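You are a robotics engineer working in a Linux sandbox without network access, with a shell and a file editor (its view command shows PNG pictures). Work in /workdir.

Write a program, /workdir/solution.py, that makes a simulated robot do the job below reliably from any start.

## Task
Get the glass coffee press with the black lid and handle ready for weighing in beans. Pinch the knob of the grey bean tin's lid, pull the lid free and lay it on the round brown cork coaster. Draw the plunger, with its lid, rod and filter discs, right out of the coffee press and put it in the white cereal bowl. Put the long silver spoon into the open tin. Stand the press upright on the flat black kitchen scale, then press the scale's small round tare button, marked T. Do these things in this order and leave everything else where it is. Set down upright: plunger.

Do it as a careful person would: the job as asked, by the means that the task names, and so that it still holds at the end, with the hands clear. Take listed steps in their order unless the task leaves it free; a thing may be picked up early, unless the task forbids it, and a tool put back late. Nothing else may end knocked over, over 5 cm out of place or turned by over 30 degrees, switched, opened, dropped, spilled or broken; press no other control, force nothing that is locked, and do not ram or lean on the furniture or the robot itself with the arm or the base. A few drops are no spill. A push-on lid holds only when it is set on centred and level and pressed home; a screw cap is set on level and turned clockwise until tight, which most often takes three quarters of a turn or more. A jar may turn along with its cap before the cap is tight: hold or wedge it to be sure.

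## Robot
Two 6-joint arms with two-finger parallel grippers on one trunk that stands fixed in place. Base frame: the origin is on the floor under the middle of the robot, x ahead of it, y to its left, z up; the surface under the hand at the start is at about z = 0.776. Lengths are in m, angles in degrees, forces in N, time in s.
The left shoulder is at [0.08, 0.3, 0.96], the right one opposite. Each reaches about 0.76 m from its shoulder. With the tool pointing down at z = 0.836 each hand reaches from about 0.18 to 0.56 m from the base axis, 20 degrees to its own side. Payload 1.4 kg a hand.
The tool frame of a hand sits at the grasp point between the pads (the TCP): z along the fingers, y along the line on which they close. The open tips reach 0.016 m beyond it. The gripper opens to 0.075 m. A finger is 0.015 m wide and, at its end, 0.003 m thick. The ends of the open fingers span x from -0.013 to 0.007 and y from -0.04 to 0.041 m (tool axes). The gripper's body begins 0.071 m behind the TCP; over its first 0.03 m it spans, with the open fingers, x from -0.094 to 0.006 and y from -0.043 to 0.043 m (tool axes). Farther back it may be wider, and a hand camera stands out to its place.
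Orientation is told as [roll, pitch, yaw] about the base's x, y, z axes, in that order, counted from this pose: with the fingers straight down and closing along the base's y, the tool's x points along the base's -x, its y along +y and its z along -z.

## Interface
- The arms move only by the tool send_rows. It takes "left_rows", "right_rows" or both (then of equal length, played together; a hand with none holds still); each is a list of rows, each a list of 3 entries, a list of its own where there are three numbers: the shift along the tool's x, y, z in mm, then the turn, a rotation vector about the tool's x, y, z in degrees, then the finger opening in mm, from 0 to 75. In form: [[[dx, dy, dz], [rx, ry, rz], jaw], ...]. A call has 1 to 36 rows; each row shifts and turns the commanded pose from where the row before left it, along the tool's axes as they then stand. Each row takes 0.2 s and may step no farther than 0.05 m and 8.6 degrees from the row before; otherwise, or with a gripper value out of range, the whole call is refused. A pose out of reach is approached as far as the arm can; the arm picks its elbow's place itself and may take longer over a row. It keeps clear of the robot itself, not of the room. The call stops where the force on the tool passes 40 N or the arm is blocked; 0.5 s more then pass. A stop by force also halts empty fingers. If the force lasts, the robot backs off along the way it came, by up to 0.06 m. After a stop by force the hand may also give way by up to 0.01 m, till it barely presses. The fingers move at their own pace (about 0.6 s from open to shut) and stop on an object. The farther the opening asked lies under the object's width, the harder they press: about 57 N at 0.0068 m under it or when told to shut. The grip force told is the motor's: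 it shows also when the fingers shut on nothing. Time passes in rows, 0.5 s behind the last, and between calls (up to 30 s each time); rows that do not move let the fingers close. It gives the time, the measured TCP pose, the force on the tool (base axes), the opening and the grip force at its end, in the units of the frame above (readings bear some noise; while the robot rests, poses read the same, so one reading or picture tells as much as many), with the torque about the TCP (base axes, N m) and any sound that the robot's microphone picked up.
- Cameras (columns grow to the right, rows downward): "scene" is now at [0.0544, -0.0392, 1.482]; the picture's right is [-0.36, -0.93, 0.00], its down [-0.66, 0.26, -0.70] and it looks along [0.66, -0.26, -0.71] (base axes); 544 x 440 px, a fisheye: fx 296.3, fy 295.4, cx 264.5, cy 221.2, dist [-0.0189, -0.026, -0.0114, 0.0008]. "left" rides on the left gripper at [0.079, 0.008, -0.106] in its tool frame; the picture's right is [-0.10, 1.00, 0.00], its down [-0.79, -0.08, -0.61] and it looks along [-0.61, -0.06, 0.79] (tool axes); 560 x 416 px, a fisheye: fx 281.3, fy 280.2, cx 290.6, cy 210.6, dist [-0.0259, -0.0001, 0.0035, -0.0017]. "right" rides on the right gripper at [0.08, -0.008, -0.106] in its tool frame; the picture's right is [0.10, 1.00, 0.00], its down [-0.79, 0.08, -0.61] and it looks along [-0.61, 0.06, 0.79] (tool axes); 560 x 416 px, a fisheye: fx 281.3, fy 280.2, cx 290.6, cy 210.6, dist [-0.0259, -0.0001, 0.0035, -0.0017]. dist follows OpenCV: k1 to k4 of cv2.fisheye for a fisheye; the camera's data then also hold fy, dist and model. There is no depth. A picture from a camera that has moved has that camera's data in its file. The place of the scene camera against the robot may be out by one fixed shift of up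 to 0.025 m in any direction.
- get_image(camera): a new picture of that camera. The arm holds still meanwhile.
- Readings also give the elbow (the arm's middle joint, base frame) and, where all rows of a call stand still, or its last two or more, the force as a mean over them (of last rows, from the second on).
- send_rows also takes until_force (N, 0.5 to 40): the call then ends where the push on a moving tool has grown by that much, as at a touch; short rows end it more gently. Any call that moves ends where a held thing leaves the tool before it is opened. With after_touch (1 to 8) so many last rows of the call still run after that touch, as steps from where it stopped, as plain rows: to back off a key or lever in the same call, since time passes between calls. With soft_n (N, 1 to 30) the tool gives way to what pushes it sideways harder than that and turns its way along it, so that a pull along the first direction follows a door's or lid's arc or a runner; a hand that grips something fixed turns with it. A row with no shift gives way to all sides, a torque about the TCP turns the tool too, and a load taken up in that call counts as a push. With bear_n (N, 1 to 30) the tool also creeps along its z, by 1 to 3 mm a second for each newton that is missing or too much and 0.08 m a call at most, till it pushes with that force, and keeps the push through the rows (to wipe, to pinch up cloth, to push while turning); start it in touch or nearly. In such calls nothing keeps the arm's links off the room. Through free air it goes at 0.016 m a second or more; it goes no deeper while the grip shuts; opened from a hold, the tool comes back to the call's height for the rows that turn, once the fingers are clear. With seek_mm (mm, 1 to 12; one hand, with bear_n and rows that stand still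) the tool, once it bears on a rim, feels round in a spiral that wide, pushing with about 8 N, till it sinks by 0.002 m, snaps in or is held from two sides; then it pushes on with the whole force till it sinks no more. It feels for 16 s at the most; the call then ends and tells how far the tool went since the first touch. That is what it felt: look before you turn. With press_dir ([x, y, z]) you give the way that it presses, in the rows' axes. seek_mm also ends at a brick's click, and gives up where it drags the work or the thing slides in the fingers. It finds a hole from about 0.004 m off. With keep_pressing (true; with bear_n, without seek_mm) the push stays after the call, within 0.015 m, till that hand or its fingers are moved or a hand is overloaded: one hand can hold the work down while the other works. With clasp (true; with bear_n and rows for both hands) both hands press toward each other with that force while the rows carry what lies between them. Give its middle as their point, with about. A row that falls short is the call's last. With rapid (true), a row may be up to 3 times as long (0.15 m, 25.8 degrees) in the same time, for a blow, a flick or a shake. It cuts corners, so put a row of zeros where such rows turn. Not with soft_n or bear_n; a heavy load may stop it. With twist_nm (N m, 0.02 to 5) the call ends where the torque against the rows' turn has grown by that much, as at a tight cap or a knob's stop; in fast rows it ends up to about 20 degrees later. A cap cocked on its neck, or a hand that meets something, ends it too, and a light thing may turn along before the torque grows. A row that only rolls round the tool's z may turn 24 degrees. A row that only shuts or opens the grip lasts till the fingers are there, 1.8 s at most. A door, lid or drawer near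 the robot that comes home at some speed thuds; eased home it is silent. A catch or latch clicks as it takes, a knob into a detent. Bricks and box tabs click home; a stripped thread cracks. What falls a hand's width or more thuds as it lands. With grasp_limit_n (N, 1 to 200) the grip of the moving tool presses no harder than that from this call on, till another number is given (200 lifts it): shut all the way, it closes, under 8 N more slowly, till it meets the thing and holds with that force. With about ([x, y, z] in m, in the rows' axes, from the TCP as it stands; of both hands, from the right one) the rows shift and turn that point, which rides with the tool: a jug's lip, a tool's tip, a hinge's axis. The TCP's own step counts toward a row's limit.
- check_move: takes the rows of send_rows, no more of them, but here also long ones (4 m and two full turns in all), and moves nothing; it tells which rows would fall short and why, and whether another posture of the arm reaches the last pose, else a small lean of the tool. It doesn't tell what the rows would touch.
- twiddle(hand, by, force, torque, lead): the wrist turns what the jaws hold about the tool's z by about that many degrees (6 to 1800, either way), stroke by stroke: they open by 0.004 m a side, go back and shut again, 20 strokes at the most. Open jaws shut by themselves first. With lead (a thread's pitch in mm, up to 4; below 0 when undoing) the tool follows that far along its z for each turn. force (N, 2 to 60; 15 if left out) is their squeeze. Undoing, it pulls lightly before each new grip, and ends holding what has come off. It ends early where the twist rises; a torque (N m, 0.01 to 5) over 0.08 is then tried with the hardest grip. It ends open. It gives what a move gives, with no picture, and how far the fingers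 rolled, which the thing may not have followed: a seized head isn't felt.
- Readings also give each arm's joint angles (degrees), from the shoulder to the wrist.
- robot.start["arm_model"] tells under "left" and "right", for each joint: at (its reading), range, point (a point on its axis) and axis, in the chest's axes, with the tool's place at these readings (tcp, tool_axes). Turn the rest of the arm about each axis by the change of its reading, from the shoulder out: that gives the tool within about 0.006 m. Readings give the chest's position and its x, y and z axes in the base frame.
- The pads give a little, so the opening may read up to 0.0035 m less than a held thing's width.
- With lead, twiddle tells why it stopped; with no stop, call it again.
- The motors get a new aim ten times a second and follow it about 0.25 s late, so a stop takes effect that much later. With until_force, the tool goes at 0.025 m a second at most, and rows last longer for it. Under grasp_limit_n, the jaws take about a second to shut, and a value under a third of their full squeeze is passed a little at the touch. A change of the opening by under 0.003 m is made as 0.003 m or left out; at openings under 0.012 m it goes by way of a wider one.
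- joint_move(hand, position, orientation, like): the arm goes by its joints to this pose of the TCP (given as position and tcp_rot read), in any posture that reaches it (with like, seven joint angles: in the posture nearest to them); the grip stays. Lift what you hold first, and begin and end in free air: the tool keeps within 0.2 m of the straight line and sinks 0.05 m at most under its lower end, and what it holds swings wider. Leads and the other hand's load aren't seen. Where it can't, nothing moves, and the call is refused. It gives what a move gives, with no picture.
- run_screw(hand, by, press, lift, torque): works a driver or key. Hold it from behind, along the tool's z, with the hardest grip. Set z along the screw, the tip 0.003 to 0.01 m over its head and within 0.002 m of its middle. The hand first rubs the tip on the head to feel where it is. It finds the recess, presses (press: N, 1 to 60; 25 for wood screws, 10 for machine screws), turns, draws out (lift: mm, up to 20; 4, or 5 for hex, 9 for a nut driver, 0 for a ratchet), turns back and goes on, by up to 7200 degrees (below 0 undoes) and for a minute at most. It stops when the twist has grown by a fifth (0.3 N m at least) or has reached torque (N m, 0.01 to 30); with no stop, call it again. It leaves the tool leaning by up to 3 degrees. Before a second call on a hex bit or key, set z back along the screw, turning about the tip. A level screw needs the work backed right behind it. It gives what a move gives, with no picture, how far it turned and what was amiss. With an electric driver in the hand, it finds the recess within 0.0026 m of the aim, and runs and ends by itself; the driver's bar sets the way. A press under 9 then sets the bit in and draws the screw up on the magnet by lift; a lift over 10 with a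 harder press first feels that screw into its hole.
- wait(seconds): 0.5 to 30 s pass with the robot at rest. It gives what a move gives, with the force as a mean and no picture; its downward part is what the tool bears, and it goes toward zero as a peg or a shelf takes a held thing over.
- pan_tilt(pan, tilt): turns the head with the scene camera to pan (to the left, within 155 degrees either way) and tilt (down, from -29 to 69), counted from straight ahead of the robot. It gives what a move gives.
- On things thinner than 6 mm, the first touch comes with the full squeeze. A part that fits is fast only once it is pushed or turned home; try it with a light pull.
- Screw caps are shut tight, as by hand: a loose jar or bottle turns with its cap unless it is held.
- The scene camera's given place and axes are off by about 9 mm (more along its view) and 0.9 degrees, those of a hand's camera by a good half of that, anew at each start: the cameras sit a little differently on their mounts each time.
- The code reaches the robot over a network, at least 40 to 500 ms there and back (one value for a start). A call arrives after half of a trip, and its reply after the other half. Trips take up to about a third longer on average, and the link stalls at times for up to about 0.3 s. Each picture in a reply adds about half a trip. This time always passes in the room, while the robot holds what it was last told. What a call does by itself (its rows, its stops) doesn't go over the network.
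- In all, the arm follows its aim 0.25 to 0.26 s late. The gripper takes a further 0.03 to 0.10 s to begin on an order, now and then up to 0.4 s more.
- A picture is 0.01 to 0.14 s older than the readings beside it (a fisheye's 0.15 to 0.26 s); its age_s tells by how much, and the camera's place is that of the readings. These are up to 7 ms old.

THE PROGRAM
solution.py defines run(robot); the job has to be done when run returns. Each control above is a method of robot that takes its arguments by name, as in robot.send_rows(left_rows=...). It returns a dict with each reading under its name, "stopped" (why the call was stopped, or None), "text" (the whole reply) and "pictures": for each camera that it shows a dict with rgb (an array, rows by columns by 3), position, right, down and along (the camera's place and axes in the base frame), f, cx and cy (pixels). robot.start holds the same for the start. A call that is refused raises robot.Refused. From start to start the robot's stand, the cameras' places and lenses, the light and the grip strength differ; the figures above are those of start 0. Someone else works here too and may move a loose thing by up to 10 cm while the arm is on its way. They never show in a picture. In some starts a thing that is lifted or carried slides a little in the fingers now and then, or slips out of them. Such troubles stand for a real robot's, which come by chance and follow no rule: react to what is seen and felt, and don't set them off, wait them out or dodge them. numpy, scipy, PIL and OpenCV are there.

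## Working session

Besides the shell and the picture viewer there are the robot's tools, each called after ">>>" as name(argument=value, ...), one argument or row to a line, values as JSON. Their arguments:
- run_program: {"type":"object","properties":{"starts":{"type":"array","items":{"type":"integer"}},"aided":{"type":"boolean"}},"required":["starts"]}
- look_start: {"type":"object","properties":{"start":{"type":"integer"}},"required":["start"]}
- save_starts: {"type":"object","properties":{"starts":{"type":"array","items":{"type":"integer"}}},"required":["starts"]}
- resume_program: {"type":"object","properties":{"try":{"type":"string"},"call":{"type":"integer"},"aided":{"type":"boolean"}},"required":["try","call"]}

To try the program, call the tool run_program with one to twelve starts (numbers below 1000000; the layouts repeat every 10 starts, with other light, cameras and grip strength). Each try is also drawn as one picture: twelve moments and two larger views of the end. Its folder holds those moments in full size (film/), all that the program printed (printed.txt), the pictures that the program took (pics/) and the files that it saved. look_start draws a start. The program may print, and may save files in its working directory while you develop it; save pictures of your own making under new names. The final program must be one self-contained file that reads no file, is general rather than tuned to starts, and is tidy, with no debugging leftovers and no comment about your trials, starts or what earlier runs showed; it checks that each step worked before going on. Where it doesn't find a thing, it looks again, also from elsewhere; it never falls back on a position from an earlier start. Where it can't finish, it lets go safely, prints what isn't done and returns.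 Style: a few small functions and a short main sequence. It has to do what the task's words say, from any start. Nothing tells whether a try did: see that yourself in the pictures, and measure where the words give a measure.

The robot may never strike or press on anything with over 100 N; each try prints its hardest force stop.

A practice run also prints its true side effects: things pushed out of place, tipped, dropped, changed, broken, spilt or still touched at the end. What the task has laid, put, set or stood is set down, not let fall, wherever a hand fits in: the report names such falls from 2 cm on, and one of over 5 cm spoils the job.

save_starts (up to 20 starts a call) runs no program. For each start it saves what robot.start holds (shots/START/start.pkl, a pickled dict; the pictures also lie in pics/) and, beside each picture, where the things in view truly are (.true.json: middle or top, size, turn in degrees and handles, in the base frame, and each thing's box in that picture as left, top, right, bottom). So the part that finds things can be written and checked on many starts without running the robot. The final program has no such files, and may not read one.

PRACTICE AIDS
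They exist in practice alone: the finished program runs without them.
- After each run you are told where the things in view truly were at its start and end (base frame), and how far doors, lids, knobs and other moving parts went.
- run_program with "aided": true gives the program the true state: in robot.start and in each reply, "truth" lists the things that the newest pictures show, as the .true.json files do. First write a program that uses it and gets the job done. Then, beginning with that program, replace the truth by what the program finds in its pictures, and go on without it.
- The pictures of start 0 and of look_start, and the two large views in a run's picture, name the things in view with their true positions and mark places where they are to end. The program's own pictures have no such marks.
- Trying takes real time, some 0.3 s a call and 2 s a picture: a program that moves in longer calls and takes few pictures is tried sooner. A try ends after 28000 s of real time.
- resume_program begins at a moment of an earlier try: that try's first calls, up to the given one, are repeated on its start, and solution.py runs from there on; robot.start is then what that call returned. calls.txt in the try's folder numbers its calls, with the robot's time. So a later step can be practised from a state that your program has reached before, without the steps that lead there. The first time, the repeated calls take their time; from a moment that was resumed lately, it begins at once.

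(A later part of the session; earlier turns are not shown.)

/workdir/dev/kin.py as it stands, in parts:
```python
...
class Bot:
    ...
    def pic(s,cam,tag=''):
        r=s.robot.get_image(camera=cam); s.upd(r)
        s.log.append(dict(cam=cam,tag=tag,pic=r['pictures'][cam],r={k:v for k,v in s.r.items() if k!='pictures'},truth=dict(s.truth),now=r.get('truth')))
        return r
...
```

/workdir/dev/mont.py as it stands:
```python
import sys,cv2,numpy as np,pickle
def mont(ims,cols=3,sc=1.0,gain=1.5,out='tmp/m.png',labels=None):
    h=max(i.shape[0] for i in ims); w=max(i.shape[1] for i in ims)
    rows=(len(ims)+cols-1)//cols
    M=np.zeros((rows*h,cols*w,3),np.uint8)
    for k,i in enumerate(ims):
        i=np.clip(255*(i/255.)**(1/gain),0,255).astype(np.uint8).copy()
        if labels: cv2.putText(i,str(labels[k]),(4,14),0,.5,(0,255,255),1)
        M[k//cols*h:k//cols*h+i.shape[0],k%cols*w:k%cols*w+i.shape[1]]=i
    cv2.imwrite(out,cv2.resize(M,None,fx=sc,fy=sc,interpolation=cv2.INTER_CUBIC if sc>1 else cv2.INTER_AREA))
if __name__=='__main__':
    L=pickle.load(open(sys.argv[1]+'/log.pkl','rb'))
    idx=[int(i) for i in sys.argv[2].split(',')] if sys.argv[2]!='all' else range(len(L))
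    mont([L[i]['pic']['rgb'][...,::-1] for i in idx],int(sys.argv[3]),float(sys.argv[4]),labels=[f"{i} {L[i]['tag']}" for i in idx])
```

>>> run_program(
  starts=[0,7,3],
  aided=true,
)

```text
start 0: the program ran to its end; ended at 118 s after 76 calls; force stops 0; side effects: none; picture: runs/005_start0/film.png
truly, at the start (base frame, m): bean tin middle [0.44, 0.135, 0.821], turned -94.0 degrees; plunger middle [0.424, -0.085, 0.899], turned -94.0 degrees; cereal bowl middle [0.441, -0.267, 0.81], turned -94.0 degrees; spoon middle [0.529, 0.259, 0.784], turned -94.0 degrees; coffee press middle [0.422, -0.112, 0.862], turned -94.0 degrees; kitchen scale pan top [0.667, -0.032, 0.794], turned -94.0 degrees; kitchen scale tare button middle [0.559, -0.079, 0.795], slid to -0.0 (shut 0.0, open 0.002); coaster middle [0.363, 0.26, 0.779], turned -94.0 degrees; lid middle [0.44, 0.135, 0.874], turned -94.0 degrees; mug middle [0.424, -0.516, 0.823], turned -154.0 degrees; top cutlery unit drawer middle [0.5, -0.415, 0.656], slid to 0.0 (shut 0.0, open 0.437); kettle middle [0.635, -0.443, 0.889], turned -114.0 degrees; kettle base middle [0.648, -0.415, 0.787], turned -114.0 degrees; kettle lid middle [0.647, -0.418, 0.99], turned to -0.0 degrees (shut 0.0, open 82.0); kitchen scale middle [0.649, -0.031, 0.785], turned -94.0 degrees; second cutlery unit drawer middle [0.5, -0.415, 0.527], slid to 0.0 (shut 0.0, open 0.437)
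truly, at the end (base frame, m): bean tin middle [0.44, 0.135, 0.821], turned -94.0 degrees; plunger middle [0.424, -0.085, 0.899], turned -94.0 degrees; cereal bowl middle [0.463, -0.323, 0.81], turned -94.0 degrees; spoon middle [0.529, 0.259, 0.784], turned -94.0 degrees; coffee press middle [0.422, -0.112, 0.862], turned -94.0 degrees; kitchen scale pan top [0.667, -0.032, 0.794], turned -94.0 degrees; lid middle [0.44, 0.135, 0.874], turned -94.0 degrees; coaster middle [0.363, 0.26, 0.779], turned -94.0 degrees; mug middle [0.351, -0.699, 0.823], turned -94.0 degrees; mug middle [0.424, -0.516, 0.823], turned -154.0 degrees; kitchen scale middle [0.649, -0.031, 0.785], turned -94.0 degrees; microwave door middle [0.437, -0.796, 0.917], turned to 0.0 degrees (shut 0.0, open 100.0); kettle switch middle [0.537, -0.426, 0.814], turned to 0.0 degrees (shut 0.0, open 14.0); clear plastic bag middle [0.576, 0.656, 0.776], its own corners [[0.439, 0.809, 0.778], [0.456, 0.484, 0.777], [0.713, 0.498, 0.778], [0.697, 0.822, 0.778]], 100% lying open; kettle lid middle [0.647, -0.418, 0.99], turned to -0.0 degrees (shut 0.0, open 82.0)
truly, parts that move: kitchen scale tare button slides from 0 (shut) to 2 (open) mm: -0 at the start, -0 to -0 on the way, -0 at the end; top cutlery unit drawer slides from 0 (shut) to 437 (open) mm: 0 at the start, 0 to 0 on the way, 0 at the end; kettle lid turns from 0 (shut) to 82 (open) degrees: -0 at the start, -0 to -0 on the way, -0 at the end; second cutlery unit drawer slides from 0 (shut) to 437 (open) mm: 0 at the start, 0 to 0 on the way, 0 at the end; microwave door turns from 0 (shut) to 100 (open) degrees: 0 at the start, 0 to 0 on the way, 0 at the end; kettle switch turns from 0 (shut) to 14 (open) degrees: 0 at the start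, 0 to 0 on the way, 0 at the end
1.0009] err [-0.5  1.4  3.4] [ 0.2 -0.1  0.3] F [4.0, 1.7, 2.4] w 0.075 0.0  
bowl r 29.9 [ 0.286  -0.2742  0.9706] err [ 1.2 -1.7  0.3] [-0.2  0.2  0.2] F [1.2, -1.7, 0.1] w 0.075 0.0  
press r 33.4 [ 0.3098 -0.1426  0.9688] err [-1.6 -0.4  0.5] [ 0.1 -0.  -0.2] F [3.5, -0.3, 3.0] w 0.075 0.1  
skip press 90 0 0.24
press r 36.2 [ 0.3383 -0.1258  0.9987] err [-1.7 -0.5  1.1] [ 0.1 -0.  -0.2] F [-3.3, -0.4, 0.1] w 0.075 0.0  
press r 39.3 [ 0.3739 -0.1045  1.0448] err [ 0.1  0.8 -1.7] [-0.4 -0.6  0.4] F [-4.1, -2.4, -4.5] w 0.075 0.0  
press r 42.4 [ 0.3943 -0.0934  1.0634] err [0.7 0.3 2.1] [ 0.1 -0.   0.3] F [-6.7, -2.3, -5.7] w 0.075 0.0  
press r 47.1 [ 0.387  -0.101   1.0741] err [ 1.3  0.9 -2.9] [-0.3  0.4  0. ] F [0.3, 0.7, -0.9] w 0.075 0.0  
press r 54.2 [ 0.3788 -0.1182  1.0692] err [ 0.  -0.8  0.2] [ 0.6  0.1 -0.9] F [1.9, 0.4, 1.8] w 0.075 0.1  
 r 59.5 [ 0.4958 -0.1991  1.0809] err [-4.2  0.9  0.9] [-0.8 -0.3  1. ] F [0.5, 0.9, 0.4] w 0.075 0.1  
 r 61.2 [ 0.5938 -0.1225  1.0161] err [ 4.8 -1.5 11.1] [ 0.9 -1.5 -1.2] F [-9.7, -2.6, -4.3] w 0.075 0.1  
 r 64.7 [ 0.6275 -0.1028  0.864 ] err [-1.5 -1.8 -1. ] [-0.   0.7  0.1] F [-1.4, -1.2, 1.4] w 0.075 0.0  
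 r 68.1 [ 0.5911 -0.1182  0.9915] err [  2.1   2.8 -13.5] [-0.6  1.4  0.2] F [-0.6, 0.2, -1.1] w 0.075 0.0  
 r 70.8 [ 0.3522 -0.3018  1.0846] err [ 2.2 -1.8  4.6] [ 0.1 -1.4  0.5] F [2.4, 0.7, 4.4] w 0.075 0.0  
 r 73.4 [ 0.243  -0.548   1.0466] err [-7.   2.  -3.4] [-0.2  0.6 -0.3] F [-2.0, 4.1, -2.5] w 0.075 0.1  
tin l 76.8 [0.3477 0.1669 1.0231] err [-3.8  2.2  1.2] [ 0.2 -0.2 -0.3] F [-3.5, 0.6, -2.5] w 0.075 0.0  
skip tin 0 0 0.2
tin l 81.7 [0.4328 0.1383 0.9545] err [0.9 1.8 2. ] [ 0.  -0.7  0.7] F [0.0, -0.5, 0.2] w 0.075 0.1  
tin l 88.8 [0.4466 0.1294 0.9515] err [-1.5 -4.1 -1. ] [ 0.2  0.2 -1. ] F [-8.3, 2.6, -2.5] w 0.075 0.1  
tin l 93.6 [0.4045 0.1444 0.9401] err [ 2.2  1.7 -2.8] [-0.2  0.5  1. ] F [5.2, -1.4, 0.8] w 0.075 0.0  
tin l 96.8 [0.3579 0.1615 0.9183] err [ 0.8 -0.8  0.9] [-0.2 -0.1 -0.4] F [6.5, -0.4, 1.0] w 0.075 0.1  
tin l 100.4 [0.3482 0.1648 1.0212] err [-3.3  0.1 -0.7] [ 0.1 -0.4 -0.2] F [-4.6, 1.5, -3.7] w 0.075 0.1  
spoon l 103.9 [0.4377 0.259  0.9385] err [ 2.  -0.1  6.6] [ 0.2 -0.7  0.1] F [-0.6, -1.1, 3.0] w 0.075 0.0  
skip spoon 0 0 0.22
spoon l 108.7 [0.5208 0.2761 0.8957] err [-1.4  2.8 -3.7] [-0.1  0.5  0.6] F [-10.9, 2.2, -2.4] w 0.075 0.1  
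spoon l 115.9 [0.5346 0.2398 0.8984] err [-1.2 -4.9 -1. ] [-0.2 -0.3 -1.1] F [3.5, -0.8, 1.8] w 0.075 0.1

start 7: the program crashed; ended at 10 s after 6 calls; force stops 0; side effects: none; picture: runs/005_start7/film.png
truly, at the start (base frame, m): bean tin middle [0.494, 0.117, 0.816], turned -88.0 degrees; plunger middle [0.502, -0.103, 0.894], turned -88.0 degrees; cereal bowl middle [0.538, -0.282, 0.805], turned -88.0 degrees; spoon middle [0.57, 0.25, 0.78], turned -88.0 degrees; coffee press middle [0.503, -0.13, 0.858], turned -88.0 degrees; kitchen scale pan top [0.737, -0.025, 0.789], turned -88.0 degrees; kitchen scale tare button middle [0.635, -0.083, 0.79], slid to -0.0 (shut 0.0, open 0.002); coaster middle [0.405, 0.234, 0.774], turned -88.0 degrees; lid middle [0.494, 0.117, 0.869], turned -88.0 degrees; mug middle [0.546, -0.532, 0.819], turned -148.0 degrees; top cutlery unit drawer middle [0.612, -0.423, 0.652], slid to 0.0 (shut 0.0, open 0.437); kettle middle [0.749, -0.437, 0.885], turned -108.0 degrees; kettle lid middle [0.758, -0.411, 0.986], turned to -0.0 degrees (shut 0.0, open 82.0); kettle base middle [0.759, -0.407, 0.783], turned -108.0 degrees; clear plastic bag middle [0.576, 0.649, 0.772], its own corners [[0.423, 0.787, 0.773], [0.474, 0.466, 0.772], [0.729, 0.507, 0.774], [0.678, 0.828, 0.773]], 100% lying open; mug middle [0.493, -0.722, 0.819], turned -88.0 degrees
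truly, at the end (base frame, m): bean tin middle [0.494, 0.117, 0.816], turned -88.0 degrees; plunger middle [0.502, -0.103, 0.894], turned -88.0 degrees; cereal bowl middle [0.538, -0.282, 0.805], turned -88.0 degrees; spoon middle [0.57, 0.25, 0.78], turned -88.0 degrees; coffee press middle [0.503, -0.13, 0.858], turned -88.0 degrees; kitchen scale pan top [0.737, -0.025, 0.789], turned -88.0 degrees; kitchen scale tare button middle [0.635, -0.083, 0.79], slid to -0.0 (shut 0.0, open 0.002); mug middle [0.493, -0.722, 0.819], turned -88.0 degrees; mug middle [0.546, -0.532, 0.819], turned -148.0 degrees; coaster middle [0.405, 0.234, 0.774], turned -88.0 degrees; clear plastic bag middle [0.576, 0.649, 0.772], its own corners [[0.423, 0.787, 0.773], [0.474, 0.466, 0.772], [0.729, 0.507, 0.774], [0.678, 0.828, 0.773]], 100% lying open; microwave door middle [0.589, -0.809, 0.912], turned to 0.0 degrees (shut 0.0, open 100.0)
truly, parts that move: kitchen scale tare button slides from 0 (shut) to 2 (open) mm: -0 at the start, -0 to -0 on the way, -0 at the end; top cutlery unit drawer slides from 0 (shut) to 437 (open) mm: 0 at the start, 0 to 0 on the way, 0 at the end; kettle lid turns from 0 (shut) to 82 (open) degrees: -0 at the start, -0 to -0 on the way, -0 at the end; second cutlery unit drawer slides from 0 (shut) to 437 (open) mm: 0 at the start, 0 to 0 on the way, 0 at the end; microwave door turns from 0 (shut) to 100 (open) degrees: 0 at the start, 0 to 0 on the way, 0 at the end
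 l 2.0 [0.398  0.2987 1.0304] err [ 0.4 -1.5 -4.6] [ 0.   1.  -0.3] F [-0.6, 0.8, -1.5] w 0.0751 0.2  
 r 4.0 [ 0.3967 -0.3029  1.0293] err [ 0.7  0.3 -5.1] [-0.2  0.9 -0.2] F [-1.3, 0.7, -2.7] w 0.0751 0.1  
 l 6.4 [0.2489 0.5518 1.0498] err [-1.1  1.8 -0.2] [-0.2 -0.6  0.5] F [2.8, 2.2, 1.8] w 0.0751 0.0  
 r 8.9 [ 0.2498 -0.5494  1.0518] err [-0.2  0.6  1.8] [ 0.2 -0.3  0. ] F [0.8, -0.6, 0.4] w 0.0751 0.2  
Traceback (most recent call last):
  File "solution.py", line 91, in run
    pl=np.array(T['plunger']['centre']); tin=np.array(T['lid']['centre']); bowl=np.array(T['cereal bowl']['centre']); sc=np.array(T['kitchen scale']['centre']); sp=np.array(T['spoon']['centre'])
                                                                                                                                  ~^^^^^^^^^^^^^^^^^
KeyError: 'kitchen scale'

start 3: the program ran to its end; ended at 93 s after 67 calls; force stops 0; side effects: none; picture: runs/005_start3/film.png
truly, at the start (base frame, m): bean tin middle [0.472, 0.111, 0.814], turned -96.0 degrees; plunger middle [0.451, -0.108, 0.892], turned -96.0 degrees; cereal bowl middle [0.463, -0.29, 0.803], turned -96.0 degrees; spoon middle [0.564, 0.233, 0.777], turned -96.0 degrees; coffee press middle [0.448, -0.135, 0.855], turned -96.0 degrees; kitchen scale pan top [0.694, -0.062, 0.787], turned -96.0 degrees; kitchen scale tare button middle [0.585, -0.106, 0.788], slid to -0.0 (shut 0.0, open 0.002); coaster middle [0.399, 0.239, 0.772], turned -96.0 degrees; lid middle [0.472, 0.111, 0.867], turned -96.0 degrees; mug middle [0.438, -0.539, 0.816], turned -156.0 degrees; top cutlery unit drawer middle [0.517, -0.44, 0.649], slid to 0.0 (shut 0.0, open 0.437); kettle middle [0.651, -0.472, 0.882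], turned -116.0 degrees; kettle lid middle [0.664, -0.447, 0.983], turned to -0.0 degrees (shut 0.0, open 82.0); kettle base middle [0.665, -0.444, 0.78], turned -116.0 degrees; kitchen scale middle [0.676, -0.06, 0.778], turned -96.0 degrees; second cutlery unit drawer middle [0.517, -0.44, 0.52], slid to 0.0 (shut 0.0, open 0.437)
truly, at the end (base frame, m): bean tin middle [0.472, 0.111, 0.814], turned -96.0 degrees; plunger middle [0.451, -0.108, 0.892], turned -96.0 degrees; cereal bowl middle [0.463, -0.29, 0.803], turned -96.0 degrees; spoon middle [0.564, 0.233, 0.777], turned -96.0 degrees; coffee press middle [0.448, -0.135, 0.855], turned -96.0 degrees; kitchen scale pan top [0.694, -0.062, 0.787], turned -96.0 degrees; kitchen scale tare button middle [0.585, -0.106, 0.788], slid to -0.0 (shut 0.0, open 0.002); lid middle [0.472, 0.111, 0.867], turned -96.0 degrees; coaster middle [0.399, 0.239, 0.772], turned -96.0 degrees; mug middle [0.438, -0.539, 0.816], turned -156.0 degrees; mug middle [0.36, -0.72, 0.816], turned -96.0 degrees; microwave door middle [0.444, -0.82, 0.91], turned to 0.0 degrees (shut 0.0, open 100.0); kitchen scale middle [0.676, -0.06, 0.778], turned -96.0 degrees; kettle switch middle [0.554, -0.452, 0.807], turned to 0.0 degrees (shut 0.0, open 14.0); kettle lid middle [0.664, -0.447, 0.983], turned to -0.0 degrees (shut 0.0, open 82.0); clear plastic bag middle [0.623, 0.628, 0.769], its own corners [[0.491, 0.785, 0.771], [0.498, 0.46, 0.77], [0.756, 0.466, 0.771], [0.748, 0.791, 0.771]], 100% lying open
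truly, parts that move: kitchen scale tare button slides from 0 (shut) to 2 (open) mm: -0 at the start, -0 to -0 on the way, -0 at the end; top cutlery unit drawer slides from 0 (shut) to 437 (open) mm: 0 at the start, 0 to 0 on the way, 0 at the end; kettle lid turns from 0 (shut) to 82 (open) degrees: -0 at the start, -0 to -0 on the way, -0 at the end; second cutlery unit drawer slides from 0 (shut) to 437 (open) mm: 0 at the start, 0 to 0 on the way, 0 at the end; microwave door turns from 0 (shut) to 100 (open) degrees: 0 at the start, 0 to 0 on the way, 0 at the end; kettle switch turns from 0 (shut) to 14 (open) degrees: 0 at the start, 0 to 0 on the way, 0 at the end
.0  
bowl r 16.6 [ 0.459  -0.2813  0.8982] err [ 1.1  0.8 -1.8] [ 0.  -0.3 -0.1] F [-8.6, 0.0, -1.6] w 0.0749 0.1  
bowl r 21.0 [ 0.4539 -0.3057  0.9212] err [ 1.3 -0.6 -6.4] [-0.1  1.2 -0.7] F [5.6, 0.6, 1.7] w 0.0749 0.0  
bowl r 23.7 [ 0.3963 -0.3346  0.9925] err [-0.9  2.3  2. ] [-0.1 -0.3  0.7] F [1.9, -0.5, 0.7] w 0.0749 0.0  
bowl r 28.0 [ 0.3066 -0.2874  0.9652] err [-0.1 -1.5  1.9] [0.3 0.  0.3] F [3.3, -0.4, 2.6] w 0.0749 0.1  
press r 31.1 [ 0.3353 -0.1567  0.9596] err [ 1.  -0.3 -1.7] [ 0.1  0.2 -0.7] F [2.7, -1.2, 1.3] w 0.0749 0.1  
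skip press 90 0 0.24
press r 33.6 [ 0.3623 -0.1428  0.9923] err [-1.9 -1.1  1.7] [-0.1 -0.4  0.1] F [-3.0, 0.1, 0.7] w 0.0749 0.1  
press r 36.6 [ 0.4014 -0.123   1.0394] err [ 2.   1.4 -0.1] [ 0.1 -0.5  0.4] F [-5.0, -2.0, -4.3] w 0.0749 0.0  
press r 39.3 [ 0.421  -0.1138  1.0552] err [1.  0.5 0.9] [-0.1 -0.3  0.3] F [-5.9, -2.6, -5.5] w 0.0749 0.1  
press r 43.8 [ 0.4126 -0.121   1.0671] err [ 1.1  0.9 -2.9] [-0.8  0.9 -0.4] F [4.5, 2.3, 3.3] w 0.0749 0.1  
press r 50.5 [ 0.4041 -0.1389  1.0617] err [ 0.7 -2.1 -0.3] [ 0.8  0.  -0.6] F [1.4, 0.1, 0.4] w 0.0749 0.1  
 r 55.6 [ 0.4971 -0.1995  1.0838] err [-2.9  0.5  3.8] [-0.4 -0.5  0.8] F [2.0, 0.5, 1.9] w 0.0749 0.1  
 r 57.3 [ 0.6088 -0.1506  0.9947] err [-0.9  1.   0.4] [ 0.3 -0.  -0.6] F [-5.9, -0.2, -1.0] w 0.0749 0.0  
 r 60.6 [ 0.6573 -0.1323  0.8594] err [ 1.3 -2.3  1.4] [ 0.1  0.3 -0.1] F [-3.2, -1.2, 0.5] w 0.0749 0.0  
 r 63.7 [ 0.6108 -0.1511  0.9795] err [  1.1   0.5 -14.8] [-0.1  0.6 -0.2] F [9.9, 2.7, 1.8] w 0.0749 0.0  
 r 66.6 [ 0.3515 -0.2992  1.0859] err [1.5 0.8 5.9] [ 0.1 -0.3  1.1] F [4.0, 0.4, 4.1] w 0.0749 0.1  
 r 69.1 [ 0.2462 -0.5507  1.05  ] err [-3.8 -0.7  0. ] [-0.2 -0.5 -0.5] F [-1.0, 2.9, -1.6] w 0.0749 0.1  
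tin l 72.8 [0.3786 0.1406 1.017 ] err [-5.6 -1.9  2.1] [ 0.  -0.4 -0.5] F [-3.2, 3.3, -3.6] w 0.0749 0.2  
skip tin 0 0 0.2
tin l 77.3 [0.4657 0.116  0.9476] err [1.7 3.3 2.1] [-0.  -0.8  0.6] F [-9.4, 5.3, -3.2] w 0.0749 0.0  
skip tin 0 -90 0.2
tin l 82.0 [0.4343 0.1169 0.9294] err [-0.1 -2.5 -6.5] [ 0.7  0.8 -1. ] F [7.1, -3.0, 0.8] w 0.0749 0.1  
tin l 84.9 [0.3907 0.1386 0.9127] err [ 1.  -1.4  2.3] [-0.1  0.1  0.2] F [5.7, -2.2, 0.4] w 0.0749 0.0  
tin l 88.2 [0.3812 0.1445 1.0154] err [-3.   2.   0.5] [-0.2 -0.6 -0. ] F [-6.7, 2.7, -3.9] w 0.0749 0.1  
spoon l 91.6 [0.4716 0.2381 0.9293] err [0.8 0.8 4.4] [ 0.  -0.6  0.3] F [-2.8, -1.4, 1.3] w 0.0749 0.1  
skip spoon 0 0 0.22
skip spoon 0 90 0.24
skip spoon 0 -90 0.24
```

```bash
cd /workdir; python3 dev/mont.py runs/005_start0 1,2,4,5,6,7,9,10,12,13,15,22 3 1.0
```

```text
(no output)
```

View /workdir/tmp/m.png

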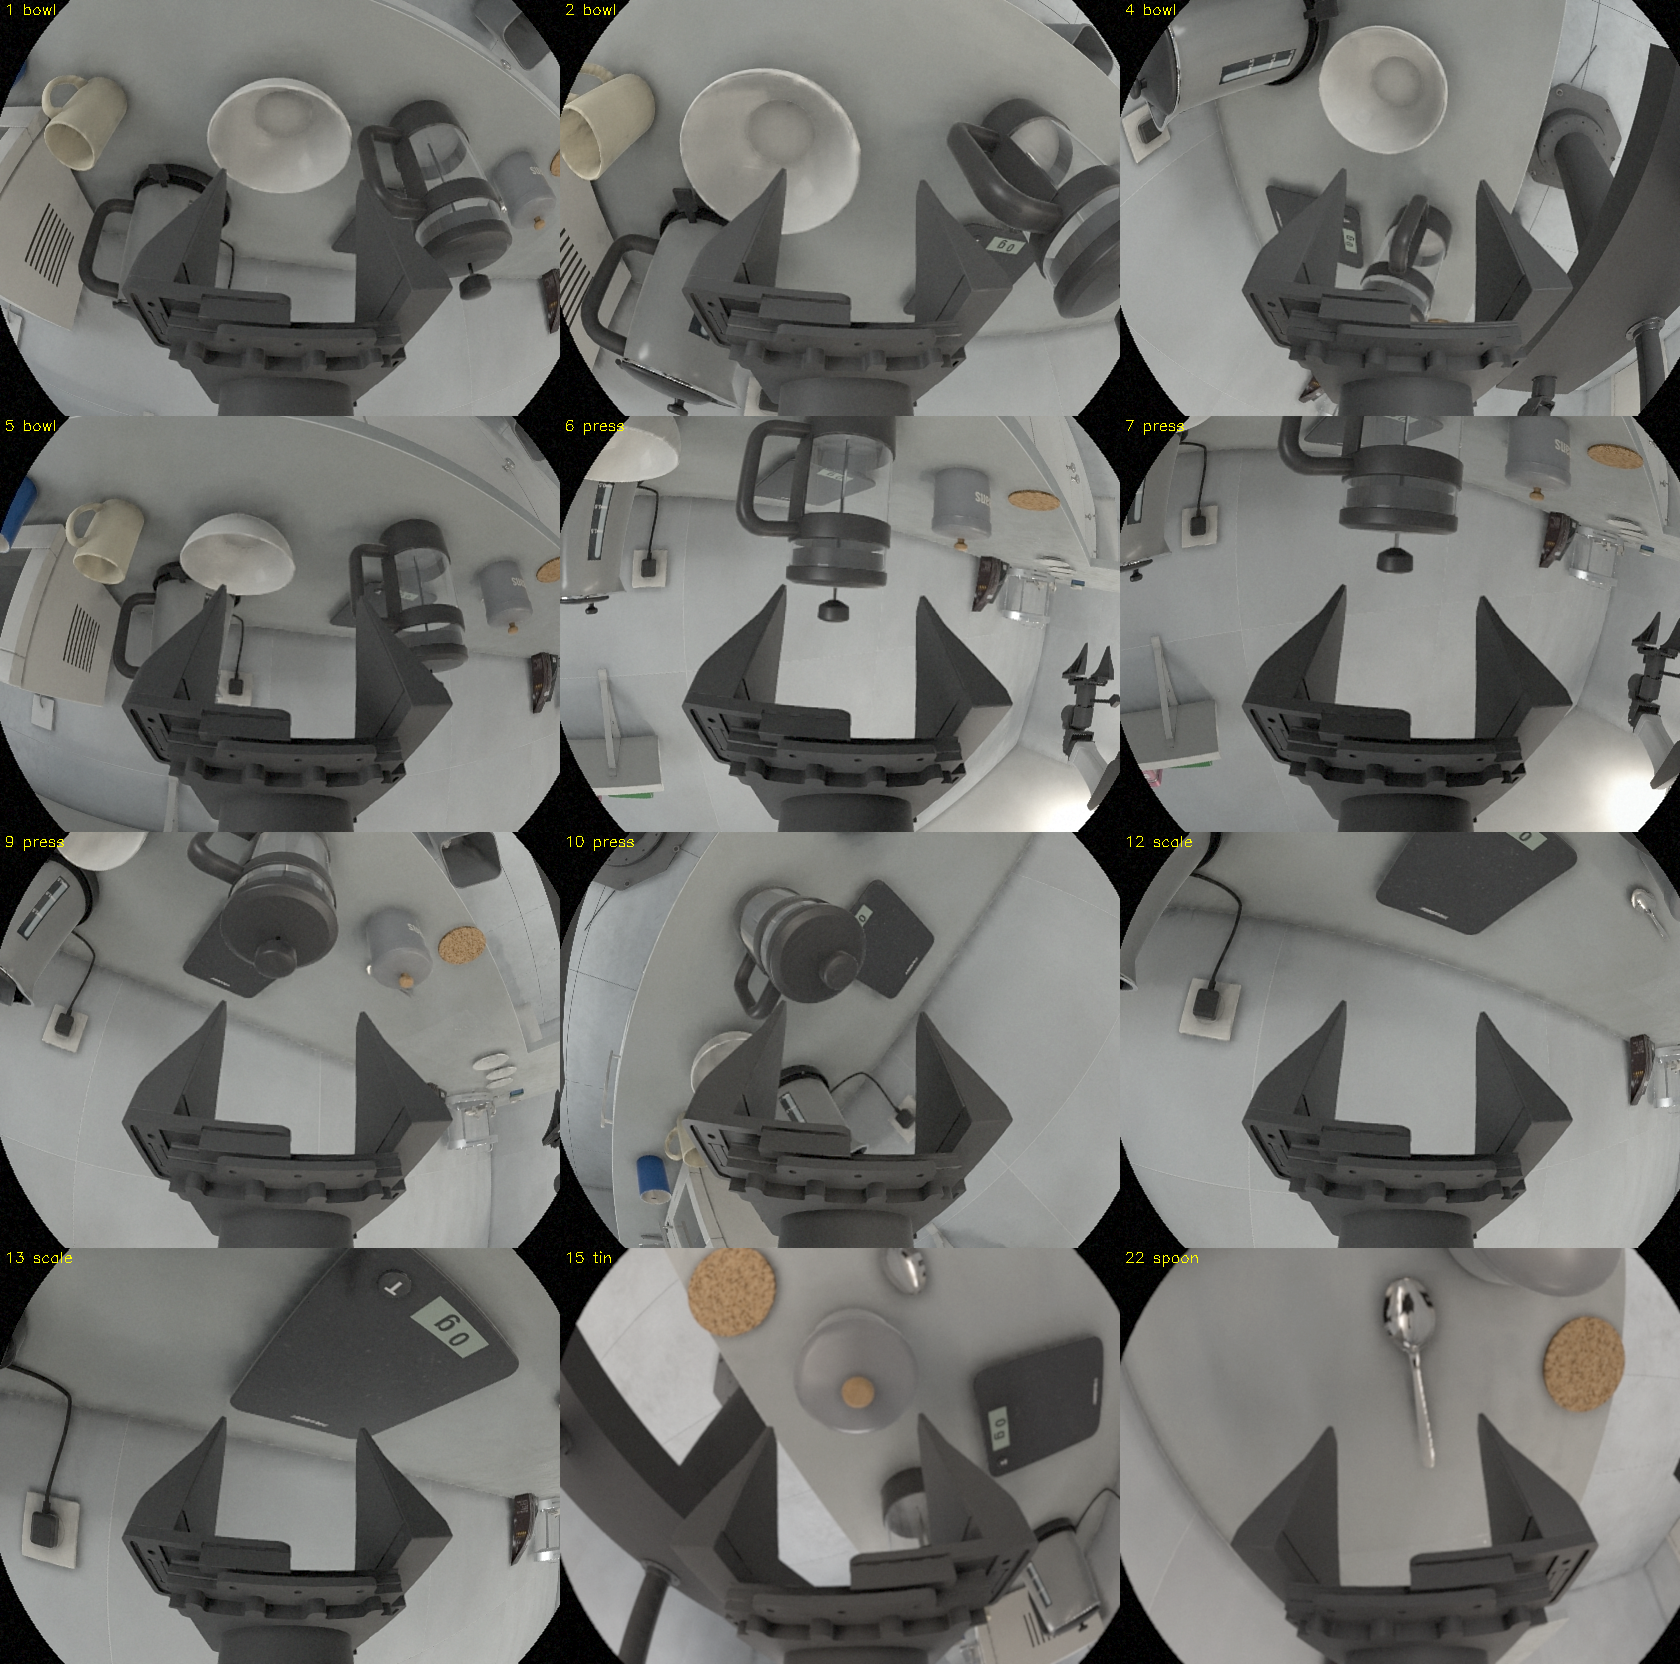

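```bash
cd /workdir; cat > dev/cam.py <<'E'
import numpy as np,cv2,pickle
from scipy.spatial.transform import Rotation as Rot
class Cam:
    def __init__(s,pic):
        s.rgb=pic['rgb']; s.p=np.array(pic['position'],float)
        s.R=Rot.from_matrix(np.column_stack([pic['right'],pic['down'],pic['along']])).as_matrix()
        s.f=np.array([pic['f'],pic['fy']]); s.c=np.array([pic['cx'],pic['cy']]); s.k=np.array(pic['dist'])
    def project(s,P):
        Q=(P-s.p)@s.R; r=np.hypot(Q[...,0],Q[...,1])+1e-12; t=np.minimum(np.arctan2(r,Q[...,2]),1.3); t2=t*t
        d=t*(1+t2*(s.k[0]+t2*(s.k[1]+t2*(s.k[2]+t2*s.k[3]))))
        return Q[...,:2]*(d/r)[...,None]*s.f+s.c
    def plane(s,o,u,v,w,h,res):
        a,b=np.meshgrid(np.arange(-w/2,w/2,res),np.arange(h/2,-h/2,-res))
        uv=s.project(o+a[...,None]*u+b[...,None]*v).astype(np.float32)
        return cv2.remap(s.rgb,uv[...,0],uv[...,1],cv2.INTER_CUBIC)
E
cat > dev/t1.py <<'E'
import sys; sys.path.insert(0,'dev')
from cam import *; from mont import mont
L=pickle.load(open('runs/005_start0/log.pkl','rb'))
print([(i,l['tag']) for i,l in enumerate(L)]); print(L[6]['now'][:2])
ims=[]
for i,n,w in ((6,'plunger',.28),(7,'plunger',.14),(18,'lid',.14),(5,'cereal bowl',.2),(13,'kitchen scale',.28),(22,'spoon',.28)):
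    c=Cam(L[i]['pic']); o=np.array(L[i]['truth'][n]['centre']); d=o-c.p; u=np.cross(d,[0,0,1]); u/=np.linalg.norm(u); v=np.array([0,0,1.])
    if i==7: o[2]+=.06
    if n=='lid': o[2]-=.03
    if i in(13,22):
        a=np.radians(-94); u=np.array([np.cos(a),np.sin(a),0]); v=np.cross([0,0,1],u); o[2]+=.009*(i==13)
    im=c.plane(o,u,v,w,w,w/560)[:560,:560,::-1].copy()
    for k in np.arange(-14,15):
        for j in np.arange(-14,15):
            cv2.circle(im,(int(280+k*.01/w*560),int(280+j*.01/w*560)),1 if k%5 or j%5 else 2,(0,0,255) if k==0 or j==0 else (0,200,0),-1)
    ims.append(im); print(i,o,c.p)
mont(ims,3,1,1.8)
E
python3 dev/t1.py
```

```text
[(0, ''), (1, 'bowl'), (2, 'bowl'), (3, 'bowl'), (4, 'bowl'), (5, 'bowl'), (6, 'press'), (7, 'press'), (8, 'press'), (9, 'press'), (10, 'press'), (11, 'press'), (12, 'scale'), (13, 'scale'), (14, 'tin'), (15, 'tin'), (16, 'tin'), (17, 'tin'), (18, 'tin'), (19, 'tin'), (20, 'spoon'), (21, 'spoon'), (22, 'spoon')]
[{'name': 'bean tin', 'centre': [0.44, 0.135, 0.821], 'size': [0.091, 0.091, 0.09], 'yaw': -94.0, 'tilt': 0, 'foot_top_z': [0.776, 0.866]}, {'name': 'plunger', 'centre': [0.424, -0.085, 0.899], 'size': [0.098, 0.098, 0.202], 'yaw': -94.0, 'tilt': 0, 'foot_top_z': [0.798, 1.0], 'handles': [[0.424, -0.085, 0.992]]}]
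6 [ 0.424 -0.085  0.899] [ 0.1996 -0.2161  0.9523]
7 [ 0.424 -0.085  0.959] [ 0.2324 -0.1969  0.9594]
18 [0.44  0.135 0.844] [0.2412 0.2221 0.9021]
5 [ 0.463 -0.323  0.81 ] [ 0.1646 -0.2925  1.0232]
13 [ 0.649 -0.031  0.794] [ 0.5117 -0.1529  0.9066]
22 [0.529 0.259 0.784] [0.5176 0.1621 1.0043]
```

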